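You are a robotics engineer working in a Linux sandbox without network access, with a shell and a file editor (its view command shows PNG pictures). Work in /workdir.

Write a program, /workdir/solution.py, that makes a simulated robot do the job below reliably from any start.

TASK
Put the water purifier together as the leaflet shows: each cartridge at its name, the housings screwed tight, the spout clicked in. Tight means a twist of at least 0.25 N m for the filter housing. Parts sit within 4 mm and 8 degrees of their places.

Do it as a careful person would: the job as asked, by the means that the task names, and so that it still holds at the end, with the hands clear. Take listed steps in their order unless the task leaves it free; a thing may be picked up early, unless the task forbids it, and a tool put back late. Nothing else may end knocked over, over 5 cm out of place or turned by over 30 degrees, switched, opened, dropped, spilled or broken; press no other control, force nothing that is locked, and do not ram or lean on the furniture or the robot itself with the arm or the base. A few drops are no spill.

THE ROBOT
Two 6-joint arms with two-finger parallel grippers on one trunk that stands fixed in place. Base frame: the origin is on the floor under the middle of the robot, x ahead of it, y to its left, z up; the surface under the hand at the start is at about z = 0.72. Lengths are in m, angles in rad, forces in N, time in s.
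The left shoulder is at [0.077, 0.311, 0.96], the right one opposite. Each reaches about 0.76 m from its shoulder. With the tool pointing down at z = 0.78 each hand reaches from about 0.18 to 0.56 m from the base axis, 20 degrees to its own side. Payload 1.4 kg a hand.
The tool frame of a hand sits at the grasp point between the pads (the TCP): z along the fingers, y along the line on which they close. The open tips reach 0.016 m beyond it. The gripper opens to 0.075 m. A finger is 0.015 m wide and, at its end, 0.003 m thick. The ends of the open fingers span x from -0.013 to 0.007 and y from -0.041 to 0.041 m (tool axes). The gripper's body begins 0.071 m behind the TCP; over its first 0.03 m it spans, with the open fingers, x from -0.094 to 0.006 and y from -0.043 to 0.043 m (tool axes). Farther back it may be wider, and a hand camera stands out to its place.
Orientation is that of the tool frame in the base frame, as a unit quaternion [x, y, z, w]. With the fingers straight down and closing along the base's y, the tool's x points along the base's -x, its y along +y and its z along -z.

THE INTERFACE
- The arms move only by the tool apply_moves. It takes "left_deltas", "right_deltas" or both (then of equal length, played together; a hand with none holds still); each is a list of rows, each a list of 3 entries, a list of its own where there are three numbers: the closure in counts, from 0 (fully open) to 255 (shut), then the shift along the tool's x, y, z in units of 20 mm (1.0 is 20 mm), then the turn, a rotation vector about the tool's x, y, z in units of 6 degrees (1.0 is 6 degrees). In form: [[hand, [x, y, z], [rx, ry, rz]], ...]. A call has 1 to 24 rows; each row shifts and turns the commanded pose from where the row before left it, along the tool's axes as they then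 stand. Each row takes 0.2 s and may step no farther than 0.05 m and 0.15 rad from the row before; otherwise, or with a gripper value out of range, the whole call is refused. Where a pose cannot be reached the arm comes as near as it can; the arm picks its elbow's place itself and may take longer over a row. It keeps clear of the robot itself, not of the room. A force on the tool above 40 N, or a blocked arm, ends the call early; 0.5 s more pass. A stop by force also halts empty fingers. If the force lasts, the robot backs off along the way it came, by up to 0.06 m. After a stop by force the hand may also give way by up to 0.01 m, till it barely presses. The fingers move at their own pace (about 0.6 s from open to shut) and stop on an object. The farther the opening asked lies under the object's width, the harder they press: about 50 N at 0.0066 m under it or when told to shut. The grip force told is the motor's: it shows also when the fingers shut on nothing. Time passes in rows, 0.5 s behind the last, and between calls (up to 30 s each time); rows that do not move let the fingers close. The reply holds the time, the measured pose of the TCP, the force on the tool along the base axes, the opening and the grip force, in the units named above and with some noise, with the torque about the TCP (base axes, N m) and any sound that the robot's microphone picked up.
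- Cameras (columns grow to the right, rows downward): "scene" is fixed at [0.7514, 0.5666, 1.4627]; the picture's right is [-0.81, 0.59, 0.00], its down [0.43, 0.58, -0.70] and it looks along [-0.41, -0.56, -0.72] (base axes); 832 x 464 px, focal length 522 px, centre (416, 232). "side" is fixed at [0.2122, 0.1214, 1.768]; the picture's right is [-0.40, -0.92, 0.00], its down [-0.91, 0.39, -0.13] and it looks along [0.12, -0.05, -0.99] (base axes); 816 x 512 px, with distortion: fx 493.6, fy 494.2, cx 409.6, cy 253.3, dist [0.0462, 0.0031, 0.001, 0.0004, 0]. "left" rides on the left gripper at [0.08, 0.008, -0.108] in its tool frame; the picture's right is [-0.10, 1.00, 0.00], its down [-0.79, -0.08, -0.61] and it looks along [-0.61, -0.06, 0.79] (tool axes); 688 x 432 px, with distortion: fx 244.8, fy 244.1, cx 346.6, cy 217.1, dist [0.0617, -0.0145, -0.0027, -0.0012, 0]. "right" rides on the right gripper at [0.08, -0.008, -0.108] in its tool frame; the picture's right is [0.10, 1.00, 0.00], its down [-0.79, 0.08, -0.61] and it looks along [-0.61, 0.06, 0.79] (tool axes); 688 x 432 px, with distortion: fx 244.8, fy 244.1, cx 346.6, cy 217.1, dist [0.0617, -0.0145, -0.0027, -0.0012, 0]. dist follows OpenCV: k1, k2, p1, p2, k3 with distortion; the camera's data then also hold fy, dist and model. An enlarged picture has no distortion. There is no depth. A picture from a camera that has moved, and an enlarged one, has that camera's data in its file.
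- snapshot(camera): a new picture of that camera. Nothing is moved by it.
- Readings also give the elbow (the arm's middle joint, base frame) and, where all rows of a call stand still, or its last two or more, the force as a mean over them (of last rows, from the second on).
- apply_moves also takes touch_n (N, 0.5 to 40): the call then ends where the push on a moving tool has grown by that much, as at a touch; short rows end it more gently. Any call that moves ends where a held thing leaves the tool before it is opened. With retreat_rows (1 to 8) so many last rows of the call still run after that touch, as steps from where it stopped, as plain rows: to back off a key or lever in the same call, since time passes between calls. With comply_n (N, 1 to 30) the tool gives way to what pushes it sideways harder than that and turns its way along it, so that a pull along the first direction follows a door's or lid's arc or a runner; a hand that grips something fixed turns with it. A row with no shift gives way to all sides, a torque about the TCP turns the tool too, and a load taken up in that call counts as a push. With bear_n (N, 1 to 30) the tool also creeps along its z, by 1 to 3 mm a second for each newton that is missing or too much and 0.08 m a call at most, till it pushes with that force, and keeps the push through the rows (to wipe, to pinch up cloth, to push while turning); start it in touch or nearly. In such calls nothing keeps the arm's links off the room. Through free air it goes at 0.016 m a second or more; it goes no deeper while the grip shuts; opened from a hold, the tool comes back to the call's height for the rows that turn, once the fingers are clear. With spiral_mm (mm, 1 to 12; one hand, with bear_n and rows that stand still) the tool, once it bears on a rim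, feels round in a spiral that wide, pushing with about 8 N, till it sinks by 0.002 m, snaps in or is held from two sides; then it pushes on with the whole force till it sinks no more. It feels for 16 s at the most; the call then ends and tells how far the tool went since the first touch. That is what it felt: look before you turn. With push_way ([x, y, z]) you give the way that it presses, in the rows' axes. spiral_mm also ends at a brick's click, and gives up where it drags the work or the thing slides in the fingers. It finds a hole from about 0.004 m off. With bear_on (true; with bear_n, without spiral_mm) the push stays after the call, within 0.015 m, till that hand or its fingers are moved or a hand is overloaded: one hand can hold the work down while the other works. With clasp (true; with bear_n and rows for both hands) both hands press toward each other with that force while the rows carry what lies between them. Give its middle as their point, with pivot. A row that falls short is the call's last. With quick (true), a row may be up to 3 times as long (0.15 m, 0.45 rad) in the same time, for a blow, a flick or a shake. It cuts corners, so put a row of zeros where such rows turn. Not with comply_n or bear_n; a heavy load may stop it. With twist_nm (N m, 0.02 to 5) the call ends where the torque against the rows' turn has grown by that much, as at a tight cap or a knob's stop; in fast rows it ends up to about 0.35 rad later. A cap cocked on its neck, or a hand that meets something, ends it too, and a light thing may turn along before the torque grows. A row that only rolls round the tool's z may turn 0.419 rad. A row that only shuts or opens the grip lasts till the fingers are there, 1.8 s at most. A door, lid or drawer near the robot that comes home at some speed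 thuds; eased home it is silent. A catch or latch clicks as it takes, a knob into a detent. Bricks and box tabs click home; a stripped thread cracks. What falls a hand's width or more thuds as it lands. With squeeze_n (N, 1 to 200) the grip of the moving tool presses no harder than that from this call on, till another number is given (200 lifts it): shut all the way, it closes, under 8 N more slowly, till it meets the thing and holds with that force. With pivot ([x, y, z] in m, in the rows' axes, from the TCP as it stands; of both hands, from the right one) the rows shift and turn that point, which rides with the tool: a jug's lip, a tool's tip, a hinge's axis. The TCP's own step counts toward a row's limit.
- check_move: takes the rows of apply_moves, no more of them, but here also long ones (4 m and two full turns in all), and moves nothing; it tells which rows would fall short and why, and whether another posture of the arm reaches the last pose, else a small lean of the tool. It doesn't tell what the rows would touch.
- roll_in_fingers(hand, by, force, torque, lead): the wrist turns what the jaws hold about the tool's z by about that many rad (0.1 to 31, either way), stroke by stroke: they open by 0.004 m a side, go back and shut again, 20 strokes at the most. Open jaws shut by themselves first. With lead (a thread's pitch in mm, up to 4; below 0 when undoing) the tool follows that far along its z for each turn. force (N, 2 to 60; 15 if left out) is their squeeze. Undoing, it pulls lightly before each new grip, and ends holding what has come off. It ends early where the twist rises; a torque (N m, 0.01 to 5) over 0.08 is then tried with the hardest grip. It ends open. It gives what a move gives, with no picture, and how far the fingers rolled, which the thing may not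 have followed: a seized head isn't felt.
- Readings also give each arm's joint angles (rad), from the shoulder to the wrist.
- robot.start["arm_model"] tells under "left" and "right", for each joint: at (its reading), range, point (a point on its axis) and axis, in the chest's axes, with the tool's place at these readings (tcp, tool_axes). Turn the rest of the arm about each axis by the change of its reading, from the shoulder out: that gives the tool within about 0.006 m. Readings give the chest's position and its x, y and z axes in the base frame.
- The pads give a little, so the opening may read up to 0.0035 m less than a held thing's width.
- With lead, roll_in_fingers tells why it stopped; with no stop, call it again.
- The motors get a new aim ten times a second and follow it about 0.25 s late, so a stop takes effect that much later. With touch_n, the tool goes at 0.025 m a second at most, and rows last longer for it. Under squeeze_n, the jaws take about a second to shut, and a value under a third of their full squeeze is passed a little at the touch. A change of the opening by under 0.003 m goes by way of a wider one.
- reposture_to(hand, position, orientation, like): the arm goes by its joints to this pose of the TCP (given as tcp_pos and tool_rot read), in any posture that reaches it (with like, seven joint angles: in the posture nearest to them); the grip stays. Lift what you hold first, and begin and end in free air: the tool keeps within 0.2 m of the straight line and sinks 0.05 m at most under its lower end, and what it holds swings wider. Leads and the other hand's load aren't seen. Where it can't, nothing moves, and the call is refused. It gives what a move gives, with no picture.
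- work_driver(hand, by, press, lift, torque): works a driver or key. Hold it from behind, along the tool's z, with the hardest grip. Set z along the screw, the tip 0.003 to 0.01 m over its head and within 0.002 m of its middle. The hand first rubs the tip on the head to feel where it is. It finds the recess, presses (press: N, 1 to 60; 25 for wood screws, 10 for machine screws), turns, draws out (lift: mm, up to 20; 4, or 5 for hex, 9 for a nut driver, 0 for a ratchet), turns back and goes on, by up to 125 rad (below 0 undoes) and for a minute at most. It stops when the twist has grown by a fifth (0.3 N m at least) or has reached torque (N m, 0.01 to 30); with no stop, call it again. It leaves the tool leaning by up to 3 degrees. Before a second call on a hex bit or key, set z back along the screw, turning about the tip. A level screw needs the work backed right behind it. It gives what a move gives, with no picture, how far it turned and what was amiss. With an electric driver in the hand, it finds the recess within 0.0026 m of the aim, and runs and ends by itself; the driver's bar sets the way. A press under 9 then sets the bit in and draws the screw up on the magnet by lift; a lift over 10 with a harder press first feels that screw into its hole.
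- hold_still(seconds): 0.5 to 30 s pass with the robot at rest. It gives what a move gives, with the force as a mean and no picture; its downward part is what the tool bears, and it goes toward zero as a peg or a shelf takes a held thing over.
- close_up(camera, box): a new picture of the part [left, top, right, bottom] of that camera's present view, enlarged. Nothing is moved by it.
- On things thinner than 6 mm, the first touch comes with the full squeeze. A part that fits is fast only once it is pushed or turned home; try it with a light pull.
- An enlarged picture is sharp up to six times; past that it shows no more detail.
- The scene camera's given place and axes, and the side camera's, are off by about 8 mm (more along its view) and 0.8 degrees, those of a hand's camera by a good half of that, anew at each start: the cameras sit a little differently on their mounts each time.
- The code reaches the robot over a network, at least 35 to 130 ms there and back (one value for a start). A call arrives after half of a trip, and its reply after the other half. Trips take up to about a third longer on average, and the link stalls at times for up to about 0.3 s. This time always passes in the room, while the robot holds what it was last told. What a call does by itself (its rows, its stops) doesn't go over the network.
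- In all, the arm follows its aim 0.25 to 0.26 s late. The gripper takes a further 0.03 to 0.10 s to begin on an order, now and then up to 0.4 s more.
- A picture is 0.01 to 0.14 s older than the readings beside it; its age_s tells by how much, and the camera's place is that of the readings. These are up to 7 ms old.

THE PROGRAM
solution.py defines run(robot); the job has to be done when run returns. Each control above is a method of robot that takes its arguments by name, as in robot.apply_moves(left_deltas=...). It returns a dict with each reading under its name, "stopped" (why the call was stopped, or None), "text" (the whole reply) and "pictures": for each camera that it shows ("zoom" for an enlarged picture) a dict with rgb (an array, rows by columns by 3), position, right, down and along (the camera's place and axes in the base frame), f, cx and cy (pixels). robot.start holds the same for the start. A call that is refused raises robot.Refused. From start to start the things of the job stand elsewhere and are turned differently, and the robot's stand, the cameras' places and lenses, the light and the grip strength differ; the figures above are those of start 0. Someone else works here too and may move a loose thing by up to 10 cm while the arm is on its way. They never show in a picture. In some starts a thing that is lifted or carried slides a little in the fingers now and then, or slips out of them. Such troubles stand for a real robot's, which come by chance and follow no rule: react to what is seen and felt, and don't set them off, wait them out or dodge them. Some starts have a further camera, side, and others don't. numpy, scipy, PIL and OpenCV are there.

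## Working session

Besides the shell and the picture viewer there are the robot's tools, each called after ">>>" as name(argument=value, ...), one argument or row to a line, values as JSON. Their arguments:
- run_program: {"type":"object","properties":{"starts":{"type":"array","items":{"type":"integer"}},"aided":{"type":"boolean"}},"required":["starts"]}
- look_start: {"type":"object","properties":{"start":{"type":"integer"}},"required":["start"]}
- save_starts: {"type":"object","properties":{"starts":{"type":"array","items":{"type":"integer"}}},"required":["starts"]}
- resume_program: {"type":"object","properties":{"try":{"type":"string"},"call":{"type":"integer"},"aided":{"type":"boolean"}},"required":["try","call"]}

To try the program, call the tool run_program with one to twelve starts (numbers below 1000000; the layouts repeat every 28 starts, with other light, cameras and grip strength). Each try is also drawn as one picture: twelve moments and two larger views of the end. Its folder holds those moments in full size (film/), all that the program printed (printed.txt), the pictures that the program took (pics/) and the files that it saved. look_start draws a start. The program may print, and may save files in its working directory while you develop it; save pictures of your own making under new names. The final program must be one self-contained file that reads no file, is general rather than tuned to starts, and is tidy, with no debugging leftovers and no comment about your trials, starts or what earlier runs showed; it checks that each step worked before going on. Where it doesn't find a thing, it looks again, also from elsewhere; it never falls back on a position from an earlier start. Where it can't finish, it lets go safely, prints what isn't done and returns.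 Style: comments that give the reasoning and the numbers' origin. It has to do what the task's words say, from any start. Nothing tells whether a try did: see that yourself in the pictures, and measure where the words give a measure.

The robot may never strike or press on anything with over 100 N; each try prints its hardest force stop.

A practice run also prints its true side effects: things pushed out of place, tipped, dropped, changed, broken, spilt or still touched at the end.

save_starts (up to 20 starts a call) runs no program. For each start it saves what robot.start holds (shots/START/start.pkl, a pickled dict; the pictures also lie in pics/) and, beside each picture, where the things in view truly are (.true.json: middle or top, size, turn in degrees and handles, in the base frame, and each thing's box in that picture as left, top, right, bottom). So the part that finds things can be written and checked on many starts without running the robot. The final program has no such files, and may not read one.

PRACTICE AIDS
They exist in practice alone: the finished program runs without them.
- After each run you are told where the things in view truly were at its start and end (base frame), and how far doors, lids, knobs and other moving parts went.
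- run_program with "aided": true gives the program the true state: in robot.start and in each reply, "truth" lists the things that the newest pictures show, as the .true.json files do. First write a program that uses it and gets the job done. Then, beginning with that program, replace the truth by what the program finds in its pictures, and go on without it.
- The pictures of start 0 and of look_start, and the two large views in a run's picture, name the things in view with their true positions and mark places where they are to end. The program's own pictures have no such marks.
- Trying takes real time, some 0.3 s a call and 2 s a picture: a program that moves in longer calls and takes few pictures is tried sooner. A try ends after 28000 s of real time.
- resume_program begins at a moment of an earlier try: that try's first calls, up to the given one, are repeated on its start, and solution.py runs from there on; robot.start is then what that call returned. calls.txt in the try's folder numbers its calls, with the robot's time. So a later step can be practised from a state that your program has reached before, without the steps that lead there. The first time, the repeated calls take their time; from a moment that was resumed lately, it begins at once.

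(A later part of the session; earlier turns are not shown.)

```bash
cd /workdir; cat src/80_eyes.py src/82_hands.py src/84_survey.py
```

```text
# ---------------------------------------------------------------- seeing

class Eyes:
    """Keeps track of where the base and the parts are."""

    def __init__(self, link):
        self.link, self.chart = link, Map()
        self.arms = [Arm(link, name) for name in SIDE]
        self.lenses = {arm: View(arm, link.readings["pictures"][arm.name]) for arm in self.arms}
        self.base = Part("base", BASE)
        self.rings = [Part("seal ring", RING, RING_GRIP, "red", floors=TABLE + np.array([0.002, 0.016, BASE.top]))
                      for _ in range(3)]
        self.cartridges = [Part(name + " cartridge", CARTRIDGES[name], CARTRIDGE_GRIP, colour, (0, 90))
                           for name, colour in (("sediment", "white"), ("carbon", "black"), ("mineral", "green"))]
        self.plugs = [Part("end plug", PLUG, PLUG_GRIP, "yellow", (0, 53, 117, 180)) for _ in range(3)]
        self.housings = [Part("housing", HOUSING, HOUSING_GRIP, "blue", (0, 90.7)) for _ in range(3)]
        self.spout = Part("spout", STORED_SPOUT, SPOUT_GRIP, "chrome")
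        self.parts = self.rings + self.cartridges + self.plugs + self.housings + [self.spout]
        self.fixtures, self.vacated, self.bare, self.tours = [], [], None, 0

    def tool(self, arm):
        return self.chart.tool(arm.side, arm.q)

    def where(self, part):
        if part.holder:
            return self.tool(part.holder) @ part.in_hand
        if part.mark:
            return part.mark.pose
        return None if part.seat is None else self.base.mark.pose @ part.seat

    def known(self, *but):
        """The things whose place is known, with their poses."""
        placed = [(part, self.where(part)) for part in [self.base] + self.parts if part not in but]
        return [(part, at) for part, at in placed if at is not None]

    def picture(self, arm, points=None):
        """An enlarged picture that takes in these points of the room, or all but the lens's rim."""
        lens = self.lenses[arm]
        size, middle = lens.size * 0.884, lens.size * [0.5, 0.442]
        if points is not None:
            pixels = lens.pixels(carry(inverse(self.tool(arm) @ self.chart.on_hand(lens)), points))
            low, high = np.clip(pixels.min(0) - 12, 0, lens.size), np.clip(pixels.max(0) + 12, 0, lens.size)
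            size = lens.size * np.clip(((high - low) / lens.size).max(), 0.22, 0.884)
            middle = np.clip((low + high) / 2, size / 2, lens.size - size / 2)
        box = [int(edge) for edge in (*(middle - size / 2), *(middle + size / 2))]
        view = View(arm, self.link.call("close_up", camera=arm.name, box=box)["pictures"]["zoom"])
        view.hide_hand(inverse(self.chart.on_hand(view)), 0.0015 if self.chart.fingers else 0.007)
        return view

    def screens(self, view, part, at):
        """What may hide a part that has this pose in the view's camera frame."""
        back, middle = inverse(self.chart.camera(view)), carry(at, part.shape.middle)
        found = []
        for where, solids, bore in (screen for other, there in self.known(part) for screen in other.shape.screens(back @ there)):
            (radius, bottom, _), top = solids[0], solids[-1][2]
            centre = carry(where, Z * (bottom + top) / 2)
            wide = math.hypot(radius, (top - bottom) / 2) / length(centre) + (part.shape.reach + 0.02) / length(middle)
            if length(unit(centre) - unit(middle)) < 1.2 * wide:
                found.append((where, solids, bore))
        return found

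    def sight(self, view, part, at, spread, slip=0.008):
        """Fit a part near the pose where it is expected in the camera frame, or return None."""
        shape, screens = part.shape, self.screens(view, part, at)
        pixel = shape.distance(inverse(at)[:3, 3]) / view.f

        def starts():
            yield view.vote(shape, at, 0.003, screens)
            slid = view.slide(shape, at, slip, screens)[0]
            # From coarse to fine, beginning at 4 mm, for when the part is also turned.
            rough = view.fit(shape, slid, spread, screens, np.geomspace(np.clip(0.004 / pixel, 4, 24), 4, 4))
            if rough:
                yield view.vote(shape, rough.pose, 0.002, screens)
            if not rough or best is None or best.support > 0.5:
                yield view.vote(shape, best.pose if best and best.support > 0.65 else slid, 0.006, screens)

        best = None
        for start in starts():
            fit = view.fit(shape, start, spread, screens)
            if fit and fit.count >= 14 and fit.support > (best.support if best else 0):
                best = fit
                if fit.support > shape.plain:
                    break
        return best if best and best.support > shape.plain - 0.2 else None

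    def sight_mark(self, view, part, mark):
        at, spread = self.chart.expect(view, mark.pose, mark.spread + spread_of(0.03, 0.003))
        sighting = self.sight(view, part, at, spread, min(0.02, 2 * math.sqrt(spread[3, 3] + spread[4, 4])))
        note("observe", part.name, sighting and (round(sighting.support, 2), sighting.count), view=view,
             shape=part.shape, at=sighting.pose if sighting else at, screens=self.screens(view, part, at))
        return sighting

    def observe(self, view, part):
        """Add what the view shows of a thing that lies about; if it has moved, start it afresh."""
        mark = part.mark
        sighting = self.sight_mark(view, part, mark)
        if sighting is None:
            return False
        at, spread = self.chart.expect(view, mark.pose, mark.spread)
        misfit = sighting.misfit(at)
        surprise = math.sqrt(misfit @ np.linalg.solve(sighting.root @ spread @ sighting.root.T + np.eye(6), misfit))
        note("  surprise", round(surprise, 1), "shift", (sighting.pose[:3, 3] - at[:3, 3]) * 1e3)
        if surprise > 6:
            part.mark = resting(part.shape, mark.pose, 0.01)
        self.chart.add(view, part.mark, sighting)
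        return True

    def observe_held(self, view, part):
        on_hand = self.chart.on_hand(view)
        into = both(on_hand[:3, :3].T)
        # The pads fix the part's axis between them; along them it may slide and pivot.
        pivot = lever_effect(part.in_hand[:3, 3] - part.grip.pad)
        spread = into @ pivot @ spread_of([0.01, 0.06, 0.02], [0.002, 0.0006, 0.002]) @ pivot.T @ into.T
        sighting = None
        for pivoted in (0, 0.12, -0.12, 0.25, -0.25):
            at = inverse(on_hand) @ pose(about_y(pivoted), part.grip.pad) @ shifted(part.in_hand, -part.grip.pad)
            fit = self.sight(view, part, at, spread)
            if fit and (sighting is None or fit.support > sighting.support):
                sighting = fit
            if sighting and sighting.support > 0.8:
                break
        note("held", part.name, sighting and (round(sighting.support, 2), sighting.count,
             difference(on_hand @ sighting.pose, part.in_hand) * 1e3), view=view,
             shape=part.shape, at=sighting.pose if sighting else at, screens=self.screens(view, part, at))
        if sighting:
            part.in_hand = on_hand @ sighting.pose
        return sighting is not None

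    def look(self, arm, points, things):
        """Take a picture of the points and bring these things up to date. Returns those seen."""
        view = self.picture(arm, points)
        seen = [part for part in things if part.holder and self.observe_held(view, part)]
        seen += [part for part in things if part.mark and self.observe(view, part)]
        if view.sightings:
            self.chart.solve()
        view.forget()
        return seen


def resting(shape, at, doubt, floor_doubt=0.004):
    """A landmark for a thing that rests near this pose, the doubts (m) being how far off it may be."""
    if shape is BASE:
        return Landmark(upright(at[0, 3], at[1, 3], TABLE, heading(at[:3, 0])),
                        spread_of([0.0005, 0.0005, 0.2], [doubt, doubt, 0.0002]))
    if stands(at):
        return Landmark(at if shape is STORED_SPOUT else pose(swing(at[:3, 2], Z) @ at[:3, :3], at[:3, 3]),
                        spread_of([0.015, 0.015, 0.2], [doubt, doubt, floor_doubt]))
    return Landmark(at, spread_of(0.1, [doubt, doubt, floor_doubt]))


def stands(at):
    return bool(at[2, 2] > 0.996)


def widened(points, margin):
    return np.vstack([points + way * margin for way in np.vstack([np.eye(3), -np.eye(3)])])


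def corners(shape, at, margin=0.0):
    """Points that span a shape."""
    balls = moved_balls(at, shape.balls())
    return widened(balls[:, :3], balls[:, 3:] + margin)
# ---------------------------------------------------------------- moving

def lookout(side, bearing, out, yaw):
    """A tool pose above everything on the table: bearing (degrees outwards) and distance from the
    shoulder, and the hand's yaw. Far out the arm keeps this height only with the hand tilted."""
    swung = about_z(math.radians(bearing) * side)
    rot = swung @ about_y(-np.interp(out, [0.2, 0.3, 0.42], [0.05, 0.1, 0.26])) @ hand_axes(math.radians(yaw) * side)
    return pose(rot, shoulder(side) + swung @ [out, 0, 0.05])


PARKED = (25, 0.27, 0)
# Heights above which a hand clears the parts on the table, and a carried part the boards.
OVER_PARTS, OVER_BOARDS = TABLE + 0.16, TABLE + 0.065


class Hands(Eyes):
    """Takes the hands to things without touching others."""

    def obstacles(self, arm, *but, parked=False):
        """All that is in an arm's way; the other arm is where it is now, or where it parks."""
        blocks = self.fixtures + [one for part, at in self.known(*but) if part.holder is not arm
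                                  for one in part.shape.blocks(at)]
        for other in self.arms:
            if other is not arm:
                q = self.chart.joints(other.side, lookout(other.side, *PARKED)) if parked else other.q
                centres, radii = arm_balls(self.chart, other.side, q, WHOLE_HAND)
                blocks += [block(pose(at=at), 0, 0, -radius, radius, radius) for at, radius in zip(centres, radii)]
        return blocks

    def held_by(self, arm):
        return next((part for part in self.parts if part.holder is arm), None)

    def clearance(self, arm, q, on_tool, blocks):
        """Least gap for each of a stack of joint readings; the boards count as a floor."""
        centres, radii = arm_balls(self.chart, arm.side, q, on_tool)
        floor = np.full(len(radii), TABLE + 0.024)
        floor[:2 * len(FINGER_BALLS)] = floor[2 * len(FINGER_BALLS) + len(BODY_BALLS):] = TABLE
        least = np.minimum(gaps(centres, radii, blocks), centres[..., 2] - radii - floor).min(-1)
        return np.minimum(least, gaps(centres[..., :-4, :], radii[:-4], TRUNK).min(-1))

    def travel(self, arm, goal, opening=None):
        """Go to a tool pose through free air: up, across, and down."""
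        held = self.held_by(arm)
        on_tool = hand_balls(max(arm.opening, opening or 0))
        if held:
            on_tool = np.vstack([on_tool, moved_balls(held.in_hand, held.shape.balls())])
        clearance = functools.partial(self.clearance, arm, on_tool=on_tool, blocks=self.obstacles(arm))

        def upwards(tool):
            balls = moved_balls(tool, on_tool)
            need = (OVER_BOARDS if held else OVER_PARTS) - (balls[:, 2] - balls[:, 3]).min()
            count = 1 + max(0, round(need / 0.03)) * (length((self.tool(arm) - goal)[:3, 3]) > 0.06)
            q = self.chart.joints(arm.side, shifted(tool, np.outer(np.arange(count) * 0.03, Z)))
            gap = clearance(q)
            free = (leeway(q) > 0.05) & (gap > min(gap[0], 0.015) - 0.003)
            return list(q[:1 + np.append(free[1:], False).argmin()])

        up, down = upwards(self.tool(arm)), upwards(goal)
        if leeway(down[0]) < 0:
            raise Trouble("a place is out of reach")
        way = up[1:] + find_way(clearance, up[-1], down[-1]) + down[-2::-1]
        note("travel", arm.name, len(up), len(way), len(down), goal[:3, 3])
        if opening is not None:
            arm.ask_opening(opening)
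        arm.follow(way)

    def park(self, arm):
        goal = lookout(arm.side, *PARKED)
        if length((self.tool(arm) - goal)[:3, 3]) > 0.06:
            self.travel(arm, goal)

    def make_room(self, arm):
        for other in self.arms:
            if other is not arm:
                self.park(other)

    def glide(self, arm, goals, pace=0.012, **options):
        """Go to a tool pose, or through a stack of them, along straight lines."""
        tools = [self.tool(arm)]
        for goal in np.reshape(goals, (-1, 4, 4)):
            start, step = tools[-1], difference(goal, tools[-1])
            count = 1 + int(max(length(step[3:]) / 0.02, length(step[:3]) / 0.12))
            tools += [nudged(start, step * (k + 1) / count) for k in range(count)]
        path = self.chart.joints(arm.side, np.array(tools[1:]))
        if leeway(path).min() < min(-0.1, leeway(arm.q)) or (path < LOW).any() or (path > HIGH).any():
            raise Trouble("a place is out of reach")
        arm.follow(list(path), pace, **options)

    def settle(self, arm, goal, point, way, tolerance):
        """Bring a point of the tool exactly to where the goal pose has it."""
        if length(difference(goal, self.tool(arm))[3:]) > 0.004:
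            self.glide(arm, goal, 0.006)
        before = carry(self.tool(arm), point) - carry(goal, point)
        calls = len(self.link.robot.log)
        arm.settle(self.chart.joints(arm.side, goal), point, way, tolerance)
        note("settle", before * 1e3, "->", (carry(self.tool(arm), point) - carry(goal, point)) * 1e3,
             np.degrees(difference(self.tool(arm), goal)[:3]), len(self.link.robot.log) - calls)

    def over(self, part, place, height=0.0):
        """The tool pose that has the held part on the axis of this pose, and this high above it."""
        now = self.where(part)
        return pose(swing(now[:3, 2], place[:3, 2]) @ now[:3, :3], place[:3, 3] + Z * height) @ inverse(part.in_hand)


# ---------------------------------------------------------------- surveying the table

TOUR = np.array([(50, 0.33, -45), (0, 0.22, 0), (-5, 0.4, -65), (-40, 0.27, 0), (-35, 0.42, 70)])
LOOKOUTS = list(itertools.product(range(-60, 61, 15), (0.2, 0.27, 0.34, 0.41), range(-80, 81, 20)))


class Survey(Hands):
    """Finds the base and the parts by looking from above with both hands."""

    def tour(self):
        """Pictures from six lookouts of each hand; every tour takes somewhat different ones."""
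        stops = list(TOUR + np.array([8, -0.015, 12]) * (0, 1, -1)[self.tours % 3])
        views = []
        # The hands go opposite ways round, so that they never meet in the middle.
        for pair in zip(stops + [PARKED], stops[::-1] + [PARKED]):
            aims = {}
            for arm, stop in zip(self.arms, pair):
                # At the outset a hand may be low, with nothing known of what stands near it.
                path = [] if self.tours or views else [arm.q - [0, 0.17, 0, -0.1, 0, 0]]
                arm.ask_opening(FULL_OPENING)
                aims[arm] = arm.lead(path + [backward(arm.side, lookout(arm.side, *stop))], 0.04)
            self.link.play({arm: own + own[-1:] * 2 for arm, own in aims.items()})
            views += [self.picture(arm) for arm in self.arms]
        self.tours += 1
        return views

    def peer(self, points, earlier=()):
        """An enlarged picture of some points, from the lookout that is nearest and most unlike the earlier views."""
        middle = points.mean(0)
        sights = [unit(middle - self.chart.camera(view)[:3, 3]) for view in earlier]
        choices = []
        for arm in self.arms:
            lens, tools = self.lenses[arm], np.array([lookout(arm.side, *stop) for stop in LOOKOUTS])
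            cameras = tools @ self.chart.on_hand(lens)
            local = carry(inverse(cameras), points)
            # The fingers fill the lower half of the picture.
            outside = np.maximum(abs(lens.pixels(local) / lens.size - [0.5, 0.26]) - [0.33, 0.2], 0).sum(2).mean(1)
            sight = middle - cameras[:, :3, 3]
            unlike = np.min([np.full(len(tools), 0.7)] + [np.linalg.norm(unit(sight) - old, axis=1) for old in sights], 0)
            costs = np.linalg.norm(sight, axis=1) - 0.3 * unlike + 3 * outside
            costs[leeway(self.chart.joints(arm.side, tools)) < 0.1] = np.inf
            choices.append((costs.min(), arm, tools[costs.argmin()]))
        _, arm, tool = min(choices, key=lambda choice: choice[0])
        self.make_room(arm)
        self.travel(arm, tool)
        return self.picture(arm, widened(points, 0.03))

    def find_fingers(self, views):
        """The fingers show where each camera sits on its hand; in the mean of a tour only they are sharp."""
        for arm in self.arms:
            own = [view for view in views if view.arm is arm]
            mean, shape = copy.copy(own[0]), Fingers(own[0].opening)
            mean.rgb = np.uint8(np.exp(sum(LOG[view.rgb] for view in own) / len(own)) - 11.5)
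            sighting = mean.fit(shape, mean.slide(shape, inverse(mean.mount), 0.012, (), 14)[0], spread_of(0.005, 0.008))
            if sighting is None:
                raise Trouble("a hand camera does not show its fingers")
            self.chart.fingers[arm.side] = (own[0], sighting)
            for view in own:
                view.hide_hand(sighting.pose, 0.0015)

    def find_base(self, views):
        """Look for the base where it was, and else everywhere. Returns whether it was seen."""
        fitted = [part for part in self.parts if part.seat is not None]
        seen = self.base.mark and sum(self.observe(view, self.base) for view in views) > len(views) // 4
        if not seen:
            found = [(view, search_base(view, self.chart.camera(view), fitted)) for view in views]
            found = [(view, sighting, self.chart.camera(view) @ sighting.pose) for view, sighting in found if sighting]
            if not found:
                return False
            # A view of one end alone can get the base the wrong way round; the fullest one decides.
            best = max(found, key=lambda one: one[1].count)[2]
            self.base.mark = resting(BASE, best, 1)
            for view, sighting, at in found:
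                if at[:3, 0] @ best[:3, 0] > 0.9 and length((at - best)[:3, 3]) < 0.12:
                    self.chart.add(view, self.base.mark, sighting)
        self.chart.solve(3)
        return True

    def plainest(self, views, part, at, most):
        """The views that show a part at this pose largest, with a weight and the screens of each."""
        found = []
        for view in views:
            local = inverse(self.chart.camera(view)) @ at
            points = carry(local, part.shape.balls()[:, :3])
            found.append((view.shows(view.pixels(points)).mean() ** 2 * view.f / max(points[:, 2].mean(), 0.05), view, local))
        found.sort(key=lambda one: -one[0])
        return [(weight, view, self.screens(view, part, local)) for weight, view, local in found[:most] if weight > 300]

    def agreement(self, shown, part, at):
        """How well the part's outline meets edges in these views, from -1 to 1."""
        scores = [weight * view.slide(part.shape, inverse(self.chart.camera(view)) @ at, 0.012, screens)[1]
                  for weight, view, screens in shown]
        return sum(scores) / (sum(weight for weight, *_ in shown) + 200)

    def vacant(self, part, at):
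        balls = moved_balls(at, part.shape.balls())
        blocks = self.fixtures + [one for other, where in self.known(part) for one in other.shape.blocks(where)]
        return gaps(balls[:, :3], balls[:, 3], blocks).min() > -0.012

    def examine(self, views, part, poses):
        """Of these poses, the one that the views bear out best: the share of its outline that was
        found, a landmark for it, and the sightings."""
        shown = self.plainest(views, part, poses[0], 5)
        # A fit finds few of the chrome arch's edges, so the rough agreement tells the spout's heading better.
        tried, most = [], 1 if part is self.spout else 4
        unlike = 0.1 if part.shape is RING else 0.5
        for at in sorted(poses, key=lambda at: -self.agreement(shown[:5 - most // 2], part, at) - stands(at)):
            if len(tried) < most and all(length(difference(at, mark.pose)[:3]) > unlike for _, mark, _ in tried):
                mark = resting(part.shape, at, 0.006)
                fits = [(weight, view, self.sight_mark(view, part, mark)) for weight, view, _ in shown]
                share = sum(weight * fit.support for weight, _, fit in fits if fit) / (sum(one[0] for one in shown) + 1)
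                tried.append((share, mark, [(view, fit) for _, view, fit in fits if fit]))
        note("examine", part.name, [(one[0], len(one[2]), round(math.degrees(math.acos(min(1, one[1].pose[2, 2])))), round(math.degrees(heading(one[1].pose[:3, 0])))) for one in tried], len(shown), carry(poses[0], part.shape.middle), poses[0][:3, 2])
        # Most parts stand, so it takes clear evidence to believe that one has tipped over.
        return max(tried, key=lambda one: one[0] + 0.08 * stands(one[1].pose))

    def confirm(self, views, part, places):
        """Check a place by its edges, with closer looks while there is doubt."""
        at, close = places[0][1], []
        poses = part.rivals(at)
        poses += [other for _, other in places[1:4] if length((other - at)[:3, 3]) < 0.1 and abs(other[2, 2] - at[2, 2]) > 0.5]
        while True:
            share, mark, fits = self.examine(views + close, part, poses)
            # From afar other things pass for the chrome spout, and a standing plug for a tipped one.
            tricky = part is self.spout or part.shape is PLUG and not stands(mark.pose)
            enough = len(close) == 2 or len(fits) > 2 - len(close) and (close or not tricky)
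            if enough and share > (0.75, part.shape.plain - 0.1, 0.5)[len(close)]:
                part.mark = mark
                for view, fit in fits:
                    self.chart.add(view, mark, fit)
                return
            if len(close) == 2 or close and not any(view in close for view, _ in fits) and share < 0.3:
                return
            points = np.vstack([corners(part.shape, rival) for rival in part.rivals(mark.pose)[::4]])
            close.append(self.peer(points, close + [view for view, _ in fits[:2]]))

    def locate(self, views, votes, alike):
        """Find parts of one kind: colour says where they may be, edges confirm it."""
        kind = alike[0]
        places = [(score, at) for score, at in votes.candidates(kind.shape, kind.colour, kind.stances(24), 40)
                  if score > 0.25 and self.vacant(kind, at)]
        places = [(score + self.agreement(self.plainest(views, kind, at, 3), kind, at), at)
                  for score, at in places if score > 0.6 * places[0][0]]
        places.sort(key=lambda place: -place[0])
        for _ in range(len(alike) + 3):
            part = next((part for part in alike if not part.mark), None)
            places = [place for place in places if part and place[0] > 0.6 and self.vacant(part, place[1])]
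            if not places:
                break
            note("candidate", part.name, [place[0] for place in places[:4]])
            self.confirm(views, part, places)
            places = places[1:]
        self.chart.solve(2)

    def missing(self):
        return [part for part in self.parts if self.where(part) is None]

    def take_stock(self, views):
        """Find the leaflet, the parts that are missing and the bare table in these views."""
        # Each kind that is found improves the calibration for the fainter ones after it.
        for colours in (("red", "green", "black", "blue"), ("yellow", "white", "chrome")):
            votes = Votes(views, [self.chart.camera(view) for view in views])
            facing = [upright(0, 0, TABLE, yaw) for yaw in np.radians(np.arange(-120, -59, 3))]
            [(score, at)] = votes.candidates(LEAFLET, "ink", facing, 1)
            note("leaflet", score, at[:3, 3], heading(at[:3, 0]))
            self.fixtures = LEAFLET.blocks(at) if score > 0.5 else self.fixtures
            for colour in colours:
                alike = [part for part in self.missing() if part.colour == colour]
                if alike:
                    self.locate(views, votes, alike)
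        self.bare = votes.bare_table()

    def survey(self):
        """Find the base and all that lies about; with something missing, look again from elsewhere."""
        views = []
        for attempt in range(3):
            for arm in self.arms:
                if self.tours:
                    self.park(arm)
            fresh = self.tour()
            views += fresh
            if not self.chart.fingers:
                self.find_fingers(fresh)
            if not attempt:
                for part in self.parts:
                    part.mark = None
            if self.find_base(fresh):
                self.take_stock(views)
                if not self.missing():
                    break
        for view in views:
            view.forget()
        if not self.base.mark:
            raise Trouble("the base is not to be seen")
```

```bash
cd /workdir; cat src/86_plan.py src/87_carry.py tools/harness.py tools/lay.py
```

```text
# ---------------------------------------------------------------- planning

# One carry: the part is taken with the tool at take (in the part's frame), counts from then on as
# turned, is held by its grip's hold of that number, and goes to the pose place with the tool at put.
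Carry = collections.namedtuple("Carry", "cost part arm take turned hold place put to_goal")
END_OVER_END = pose(about_x(math.pi), Z * 0.1)
LIFT, SET_DOWN_COST = 0.04, 1.2


class Planner(Survey):
    """Chooses arm and hold, and a place to set a part down where one hold cannot do it all."""

    # How far (m) the fingers may brush what is next to a part.
    brush = 0.0

    def around(self, arm, part, at):
        """The obstacles of a hand that holds the part at this pose. What the part stands in or on
        is no wider than the part, so it is not in the fingers' way."""
        return [(frame, sizes) for frame, sizes in self.obstacles(arm, part, parked=True)
                if sizes[0] or length((frame - at)[:2, 3]) > 0.008]

    def strain(self, arm, part, at, tools, shifts=(0,), spare=0.008):
        """For a stack of tool poses at a part, the cost of going through these shifts of them with
        the fingers this much wider than the part."""
        on_tool, blocks = hand_balls(part.grip.width + spare), self.around(arm, part, at)
        costs = np.zeros(len(tools))
        for by in shifts:
            alive = np.flatnonzero(np.isfinite(costs))
            if len(alive):
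                q = self.chart.joints(arm.side, shifted(tools, by)[alive])
                costs[alive] = np.maximum(costs[alive], ease(q, self.clearance(arm, q, on_tool, blocks) + self.brush))
        return costs

    def approaches(self, arm, part, at, tools):
        """The open hand comes and goes along its fingers or upright: the cost and the shift of the better way."""
        ways = np.array([-tools[:, :3, 2], np.tile(Z, (len(tools), 1))]) * part.grip.stand_off
        costs = np.array([self.strain(arm, part, at, tools, (way, way / 2)) for way in ways])
        return costs.min(0), ways[(costs[1] < costs[0] - 0.1).astype(int), np.arange(len(tools))]

    def table(self, part, at, spins, shifts, spare=0.008):
        """For each arm, hold and spin of the part about its axis: the cost of holding it there and
        after these shifts, and the cost of getting there. Also the tool poses."""
        tools = at @ spins @ part.grip.holds[:, None]
        holding, coming = np.full((2, 2, *tools.shape[:2]), np.inf)
        for k, arm in enumerate(self.arms):
            alive = (leeway(backward(arm.side, tools)) > 0) & (tools[..., 2, 2] < 0.1) & (abs(tools[..., 2, 1]) < 0.7)
            holding[k, alive] = self.strain(arm, part, at, tools[alive], shifts, spare)
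            alive = np.isfinite(holding[k])
            coming[k, alive] = self.approaches(arm, part, at, tools[alive])[0]
        return holding, coming, tools

    def options(self, part, at, rise=LIFT):
        """For each arm and hold, the cost and the tool pose of the best way to have the part at this
        pose and to take it straight up by rise."""
        *costs, tools = self.table(part, at, SPINS[:1] if part is self.spout else SPINS, (0, Z * rise, Z * rise / 2))
        # Fingers that close on a slant roll a lying part away.
        costs = np.maximum(*costs) + 3 * tools[..., 2, 1] ** 2
        return costs.min(2) + part.grip.costs, tools[np.arange(len(tools)), costs.argmin(2)]

    def spots(self, room, count):
        """Places on the table that are flat and free within this radius, spread over the work space."""
        grid = Grid(0.004)
        free = self.bare.copy()
        for x, y, radius in self.vacated:
            free = np.maximum(free, radius - np.hypot(grid.x - x, grid.y - y))
        flat = (free > room) & (grid.x > 0.22) & (grid.x < 0.6) & (abs(grid.y) < 0.45)
        if not flat.any():
            return []
        points = np.column_stack([grid.x[flat], grid.y[flat], np.full(flat.sum(), TABLE + 0.01)])
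        blocks = self.fixtures + TRUNK + [one for part, at in self.known() if not part.holder
                                          for one in part.shape.blocks(at)]
        gap = gaps(points, np.zeros(len(points)), blocks, 0.1) - room
        merit = np.minimum(free[flat] - room, 0.02) + 0.3 * gap - 0.06 * np.hypot(points[:, 0] - 0.33, points[:, 1])
        merit[gap < 0.005] = -np.inf
        chosen = []
        while len(chosen) < count and merit.max() > -np.inf:
            chosen.append(points[merit.argmax()] * [1, 1, 0])
            merit[np.hypot(*(points - chosen[-1])[:, :2].T) < 0.06] = -np.inf
        return chosen

    def rests(self, part, lying):
        """Poses in which the part could be set down, each with its options."""
        if part is self.spout or lying and len(part.tilts) == 1:
            return []
        if lying:
            poses = [shifted(part.shape.stance(math.radians(part.tilts[1]), yaw, TABLE), spot)
                     for spot in self.spots(max(0.6 * part.shape.reach, 0.025), 4) for yaw in np.arange(8) * math.pi / 4]
        else:
            poses = [upright(x, y, TABLE) for x, y, _ in self.spots(part.shape.radius + 0.008, 12)]
        return [(at, *self.options(part, at)) for at in poses]

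    def starts(self, part):
        """The ways to take a part: its frame's turn, and for each arm and hold the cost and the tool's pose."""
        if part.holder:
            costs = np.full((2, len(part.grip.holds)), np.inf)
            costs[self.arms.index(part.holder), part.hold] = 0
            return [(np.eye(4), costs, np.array([part.grip.holds] * 2))]
        found = []
        for turned in (np.eye(4), END_OVER_END)[:1 + (part in self.cartridges)]:
            costs, tools = self.options(part, part.mark.pose @ turned)
            found.append((turned, costs, inverse(part.mark.pose) @ tools))
        return found

    def easiest(self, parts, goals, rise):
        kind = parts[0]
        starts = [(part, *start) for part in parts for start in self.starts(part) if np.isfinite(start[1]).any()]
        # An end is a pose, for each arm and hold the cost from there on and the tool's pose, and whether it is a goal.
        final = []
        for extra, goal in goals:
            costs, tools = self.options(kind, goal, rise)
            final.append((goal, costs + kind.grip.fitting_costs + extra, tools, True))
        best, rests, ends = None, [], final
        for lying, good in ((None, 2.4), (False, 7), (True, 0)):
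            if lying is not None:
                rests += self.rests(kind, lying) if starts else []
                for _ in range(3):
                    onward = np.min([costs for _, costs, _, _ in ends], 0) if goals else None
                    ends = final + [(at, costs + SET_DOWN_COST + ((costs + onward).min() if goals else 0), tools, False)
                                    for at, costs, tools in rests]
            for (part, turned, taking, takes), (place, putting, puts, to_goal) in itertools.product(starts, ends):
                total = taking + putting
                arm, hold = np.unravel_index(total.argmin(), total.shape)
                if total[arm, hold] < (best.cost if best else np.inf):
                    best = Carry(total[arm, hold], part, self.arms[arm], takes[arm, hold], turned, hold,
                                 place, puts[arm, hold], to_goal)
            if best and best.cost < good:
                break
        return best

    def plan(self, parts, goals=(), rise=LIFT):
        """The first carry of the easiest way to get one of these like parts to one of the goals, which
        are pairs of an extra cost and a pose; with no goals, to any place of rest."""
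        for self.brush in (0, 0.004, 0.008):
            best = self.easiest(parts, goals, rise)
            if best:
                note("PLAN", best.part.name, best.cost, best.arm.name, math.degrees(best.part.grip.leans[best.hold]),
                     best.to_goal, best.place[:3, 3], best.place[2, 2], self.brush)
                return best
        raise Trouble(f"no hand can take the {parts[0].name} to its place")


# ---------------------------------------------------------------- carrying

def about_place(at, radius, *heights):
    """Points around the axis of a pose."""
    return carry(at, np.vstack([circle(radius, height, 1)[0] for height in heights]))


class Porter(Planner):
    """Picks parts up, brings them to their places and sets them down."""

    def come_near(self, arm, part, tool, spare=0.016):
        """Bring the open hand to its stand-off from a tool pose at the part; returns the shift."""
        at = self.where(part)
        way = self.approaches(arm, part, at, tool[None])[1][0]
        if self.strain(arm, part, at, tool[None], (0, way / 2), spare + 0.004)[0] == np.inf:
            spare = 0.009
        self.make_room(arm)
        self.travel(arm, shifted(tool, way), part.grip.width + spare)
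        return way

    def close_in(self, arm, tool, way):
        self.glide(arm, shifted(tool, unit(way) * 0.012))
        self.glide(arm, tool, 0.004)
        self.settle(arm, tool, np.zeros(3), unit(way), 0.001)

    def grips(self, arm, part):
        """The pads give, so the opening reads up to 0.0035 m less than the width."""
        return abs(arm.opening - part.grip.width + 0.001) < 0.0035

    def close_on(self, arm, part, squeeze):
        arm.set_opening(0, squeeze)
        note("gripped", part.name, arm.opening, arm.reading("finger_force"))
        if not self.grips(arm, part):
            arm.set_opening(part.grip.width + 0.016)
            raise Trouble(f"the fingers missed the {part.name}")

    def inspect(self, arm, part):
        """Look at a loose part from close by. Returns whether it lies as was thought."""
        before = part.mark.pose
        rivals = part.rivals(before)
        view = self.picture(arm, np.vstack([corners(part.shape, at, 0.03) for at in [before] + rivals[::4]]))
        if len(rivals) > 1 and part is not self.spout:
            share, mark, _ = self.examine([view], part, [before] + rivals)
            if share > part.shape.plain and length(difference(mark.pose, before)[:3]) > 0.2 > mark.pose[:3, 2] @ before[:3, 2] - 0.78:
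                part.mark = mark
        seen = self.observe(view, part)
        view.forget()
        if not seen:
            raise Trouble(f"the {part.name} is not where it was")
        self.chart.solve()
        return length((part.mark.pose - before)[:3, 3]) < 0.012 and length((part.mark.pose - before)[:3, 2]) < 0.2

    def pick(self, plan):
        """Grasp a part as planned and lift it, unless a close look shows that it lies otherwise."""
        arm, part = plan.arm, plan.part
        way = self.come_near(arm, part, part.mark.pose @ plan.take)
        if not self.inspect(arm, part):
            return
        at = part.mark.pose
        self.close_in(arm, at @ plan.take, way)
        self.close_on(arm, part, part.grip.squeeze)
        in_hand = inverse(self.tool(arm)) @ at @ plan.turned
        # The pads have pushed the part to the middle, and turned all but the thin ring square to them.
        pinch = Z * carry(part.grip.holds[plan.hold], part.grip.pad)[2]
        square = np.eye(3) if part.shape is RING else swing(in_hand[:3, 2], unit(in_hand[:3, 2] * [1, 0, 1]))
        part.in_hand = pose(square @ in_hand[:3, :3], carry(in_hand, pinch) * [1, 0, 1]) @ pose(at=-pinch)
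        part.holder, part.hold, part.origin, part.mark = arm, plan.hold, at, None
        if part is self.spout:
            part.shape = SPOUT_FOOT
        elif stands(at) and part.shape is not RING:
            self.vacated.append((*at[:2, 3], part.shape.radius + 0.012))
        self.glide(arm, shifted(self.tool(arm), Z * LIFT))

    def let_go(self, arm, part, at):
        """Open the hand and take it away from a part that rests at this pose."""
        arm.relax()
        arm.set_opening(part.grip.width + 0.011)
        part.holder, part.mark = None, resting(part.shape, at, 0.003)
        self.back_off(arm, part)

    def back_off(self, arm, part):
        tool = self.tool(arm)
        self.glide(arm, shifted(tool, self.approaches(arm, part, self.where(part), tool[None])[1][0]), 0.01)

    def set_down(self, arm, part, place, put):
        self.make_room(arm)
        self.travel(arm, shifted(put, Z * LIFT))
        self.look(arm, corners(part.shape, self.where(part), 0.02), [part])
        self.glide(arm, self.over(part, place, 0.016), 0.008)
        # A board may lie under it: the soft joints make up for its 0.008 m.
        self.glide(arm, self.over(part, place, -0.003), 0.003)
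        note("set down", part.name, (self.where(part) - place)[:3, 3] * 1e3, np.array(arm.reading("wrist_force")))
        self.let_go(arm, part, self.where(part))

    def base_stayed(self, arm, part):
        """Check on the base and on the held part. If the base has been moved, find it again."""
        before = self.base.mark.pose
        view = self.picture(arm)
        self.observe_held(view, part)
        found = self.find_base([view])
        view.forget()
        for _ in range(0 if found else 2):
            view = self.peer(about_place(before, 0.2, 0), [view])
            found = found or self.find_base([view])
        if not found:
            raise Trouble("the base is not where it was")
        step = difference(self.base.mark.pose, before)
        return view.arm is arm and length(step[3:]) < 0.015 and length(step[:3]) < 0.1 and not view.rgb is not None

    def fetch(self, parts, seats, rise):
        """Get one of these like parts into a hand, by rise over one of the seats, which are pairs of
        an extra cost and a pose on the base. Returns the arm and the part."""
        for _ in range(14):
            held = [part for part in parts if part.holder]
            goals = [(extra, self.base.mark.pose @ seat) for extra, seat in seats]
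            plan = self.plan(held or parts, goals, rise)
            if not held:
                self.pick(plan)
            if plan.part.holder and not plan.to_goal:
                self.set_down(plan.arm, plan.part, plan.place, plan.put)
            elif plan.part.holder:
                self.make_room(plan.arm)
                self.travel(plan.arm, shifted(plan.put, Z * rise))
                if self.base_stayed(plan.arm, plan.part):
                    return plan.arm, plan.part
        raise Trouble(f"the {parts[0].name} does not get to its place")
# ---- development harness (not part of the final program)
import pickle as _pk, time as _tm, io as _io, os as _os
np.set_printoptions(precision=2,suppress=True,linewidth=200)
def _strip(r):
    r=dict(r)
    if r.get('pictures'): r['pictures']={k:{a:b for a,b in c.items() if a!='rgb'} for k,c in r['pictures'].items()}
    return r
_REC=[None]; _NOTES=[]; _FITS=[]
class Rec:
    def __init__(s,robot,skip=0):
        s._r=robot; s.start=robot.start; s.Refused=robot.Refused; s.log=[None]*skip+[dict(n=skip,name='start',res=_strip(robot.start))]; s.t0=_tm.time(); _REC[0]=s
    def __getattr__(s,name):
        if name.startswith('_'): raise AttributeError(name)
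        def f(**k):
            t=_tm.time()
            try: r=getattr(s._r,name)(**k)
            except s.Refused as e:
                s.log.append(dict(n=len(s.log),name=name,args=k,refused=str(e))); raise
            s.log.append(dict(n=len(s.log),name=name,args=k,res=_strip(r),wall=_tm.time()-t,t=t-s.t0))
            if r.get('stopped'): note('STOPPED',name,r['stopped'])
            if 'heard' in r.get('text','') or 'sound' in r.get('text',''): note('SOUND',[l for l in r['text'].split('\n') if 'heard' in l or 'sound' in l])
            return r
        return f
    def save(s):
        _pk.dump(s.log,open('log.pkl','wb')); _pk.dump(_FITS,open('fits.pkl','wb')); note('wall',round(_tm.time()-s.t0),'robot',round(sum(l.get('wall',0) for l in s.log if l)))
        open('notes.txt','w').write('\n'.join(_NOTES)+'\n')
def _fmt(a):
    if isinstance(a,(tuple,list)): return '('+' '.join(map(_fmt,a))+')'
    if isinstance(a,(float,np.floating)): return '%.4g'%a
    if isinstance(a,np.ndarray): return np.array2string(a,precision=3 if abs(a).max(initial=0)<1 else 1,suppress_small=True).replace('\n','')
    return str(a)
def note(*a,view=None,shape=None,at=None,screens=()):
    n=len(_REC[0].log)-1 if _REC[0] else 0
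    _NOTES.append('%d '%n+' '.join(map(_fmt,a)))
    if not _REC[0]: print(_NOTES[-1])
    if view is not None and _REC[0]:
        if not hasattr(view,'dbg'): view.dbg=view.rgb[...,::-1].copy(); view.dbgn=n
        own,px,ac,st=view.outline(shape,at,screens); _FITS.append((n,_NOTES[-1],at))
        if len(px):
            off,ok=view.find_edges(px,ac,st,2); ok&=abs(off)<1.2
            for p,k in zip(px,ok): cv2.circle(view.dbg,tuple((p*8).round().astype(int).tolist()),8,(0,255,0) if k else (255,0,255),-1,cv2.LINE_AA,3)
        cv2.imwrite('fit_%04d.jpg'%view.dbgn,view.dbg)
def _named(): return {k:v for k,v in globals().items() if isinstance(v,type) and v.__module__==Rec.__module__ or isinstance(v,(Lathe,Base,Grip))}|{'C'+k:v for k,v in CARTRIDGES.items()}
def checkpoint(job,name):
    names={id(v):k for k,v in _named().items()}; link=job.link
    class P(_pk.Pickler):
        def persistent_id(s,o):
            if o is link: return 'LINK'
            if isinstance(o,np.ndarray) and o.size>50000: return 'NONE'
            return names.get(id(o))
    n=len(_REC[0].log)-1
    with open('ck_%s.pkl'%name,'wb') as f: P(f).dump((job,n))
    note('CHECKPOINT',name,n)
def restore(path,robot):
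    link=Link(robot); named=_named()|{'LINK':link,'NONE':None}
    class U(_pk.Unpickler):
        def persistent_load(s,k): return named[k]
    job,n=U(open(path,'rb')).load(); link.robot=Rec(robot,n) if hasattr(robot,'apply_moves') else robot
    return job
exec(open('/workdir/tools/off.py').read())
import time
def load(s,cls=None,link=None):
    "a job that has surveyed cached layout s; what the replay got wrong is taken from the truth"
    c=pickle.load(open(f'/workdir/view/lay_{s}.pkl','rb')); st=dict(pickle.load(open('/workdir/shots/0/start.pkl','rb')))
    J=(cls or Planner)(link or Link(types.SimpleNamespace(start=st,log=[]))); T=things(s%28)
    J.base.mark=resting(BASE,c['base'],.001); J.fixtures=c['fixtures']; J.bare=c['bare']; J.chart.errors=c['errors']
    b=[t for t in T if 'base' in t['name']][0]; G=c['base']@inverse(upright(*b['centre'][:2],TABLE,np.radians(b['yaw'])))
    used=[]
    for rnd in (0,1):
      for p,at in zip(J.parts,c['parts']):
        if p.mark: continue
        own=[t for t in T if p.name in t['name'] and 'board' not in t['name'] and t not in used]
        if rnd==0:
            if at is None or p is J.spout: continue
            m=carry(inverse(G)@at,p.shape.middle); t=min(own,key=lambda t:length(m-t['centre']))
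            if length(m-t['centre'])<.015 and abs(np.degrees(np.arccos(min(1,at[2,2])))-t['tilt'])<10: p.mark=resting(p.shape,at,.002); used.append(t)
        else:
            t=own[0]; used.append(t); yaw=np.radians(t['yaw']); cc=np.array(t['centre'])
            if p is J.spout: at=shifted(STORED_SPOUT.stance(0,yaw,0),(cc+about_z(yaw)@Y*.0235)*[1,1,0])
            elif t['tilt']<10: at=upright(cc[0],cc[1],t['foot_top_z'][0])
            else: at=shifted(p.shape.stance(np.radians(p.tilts[1]),yaw,TABLE),cc*[1,1,0])
            p.mark=resting(p.shape,G@at,.002)
    return J
LAYS=[0,1,30,3,4,5,6,35,8,9,38,11,40]
```

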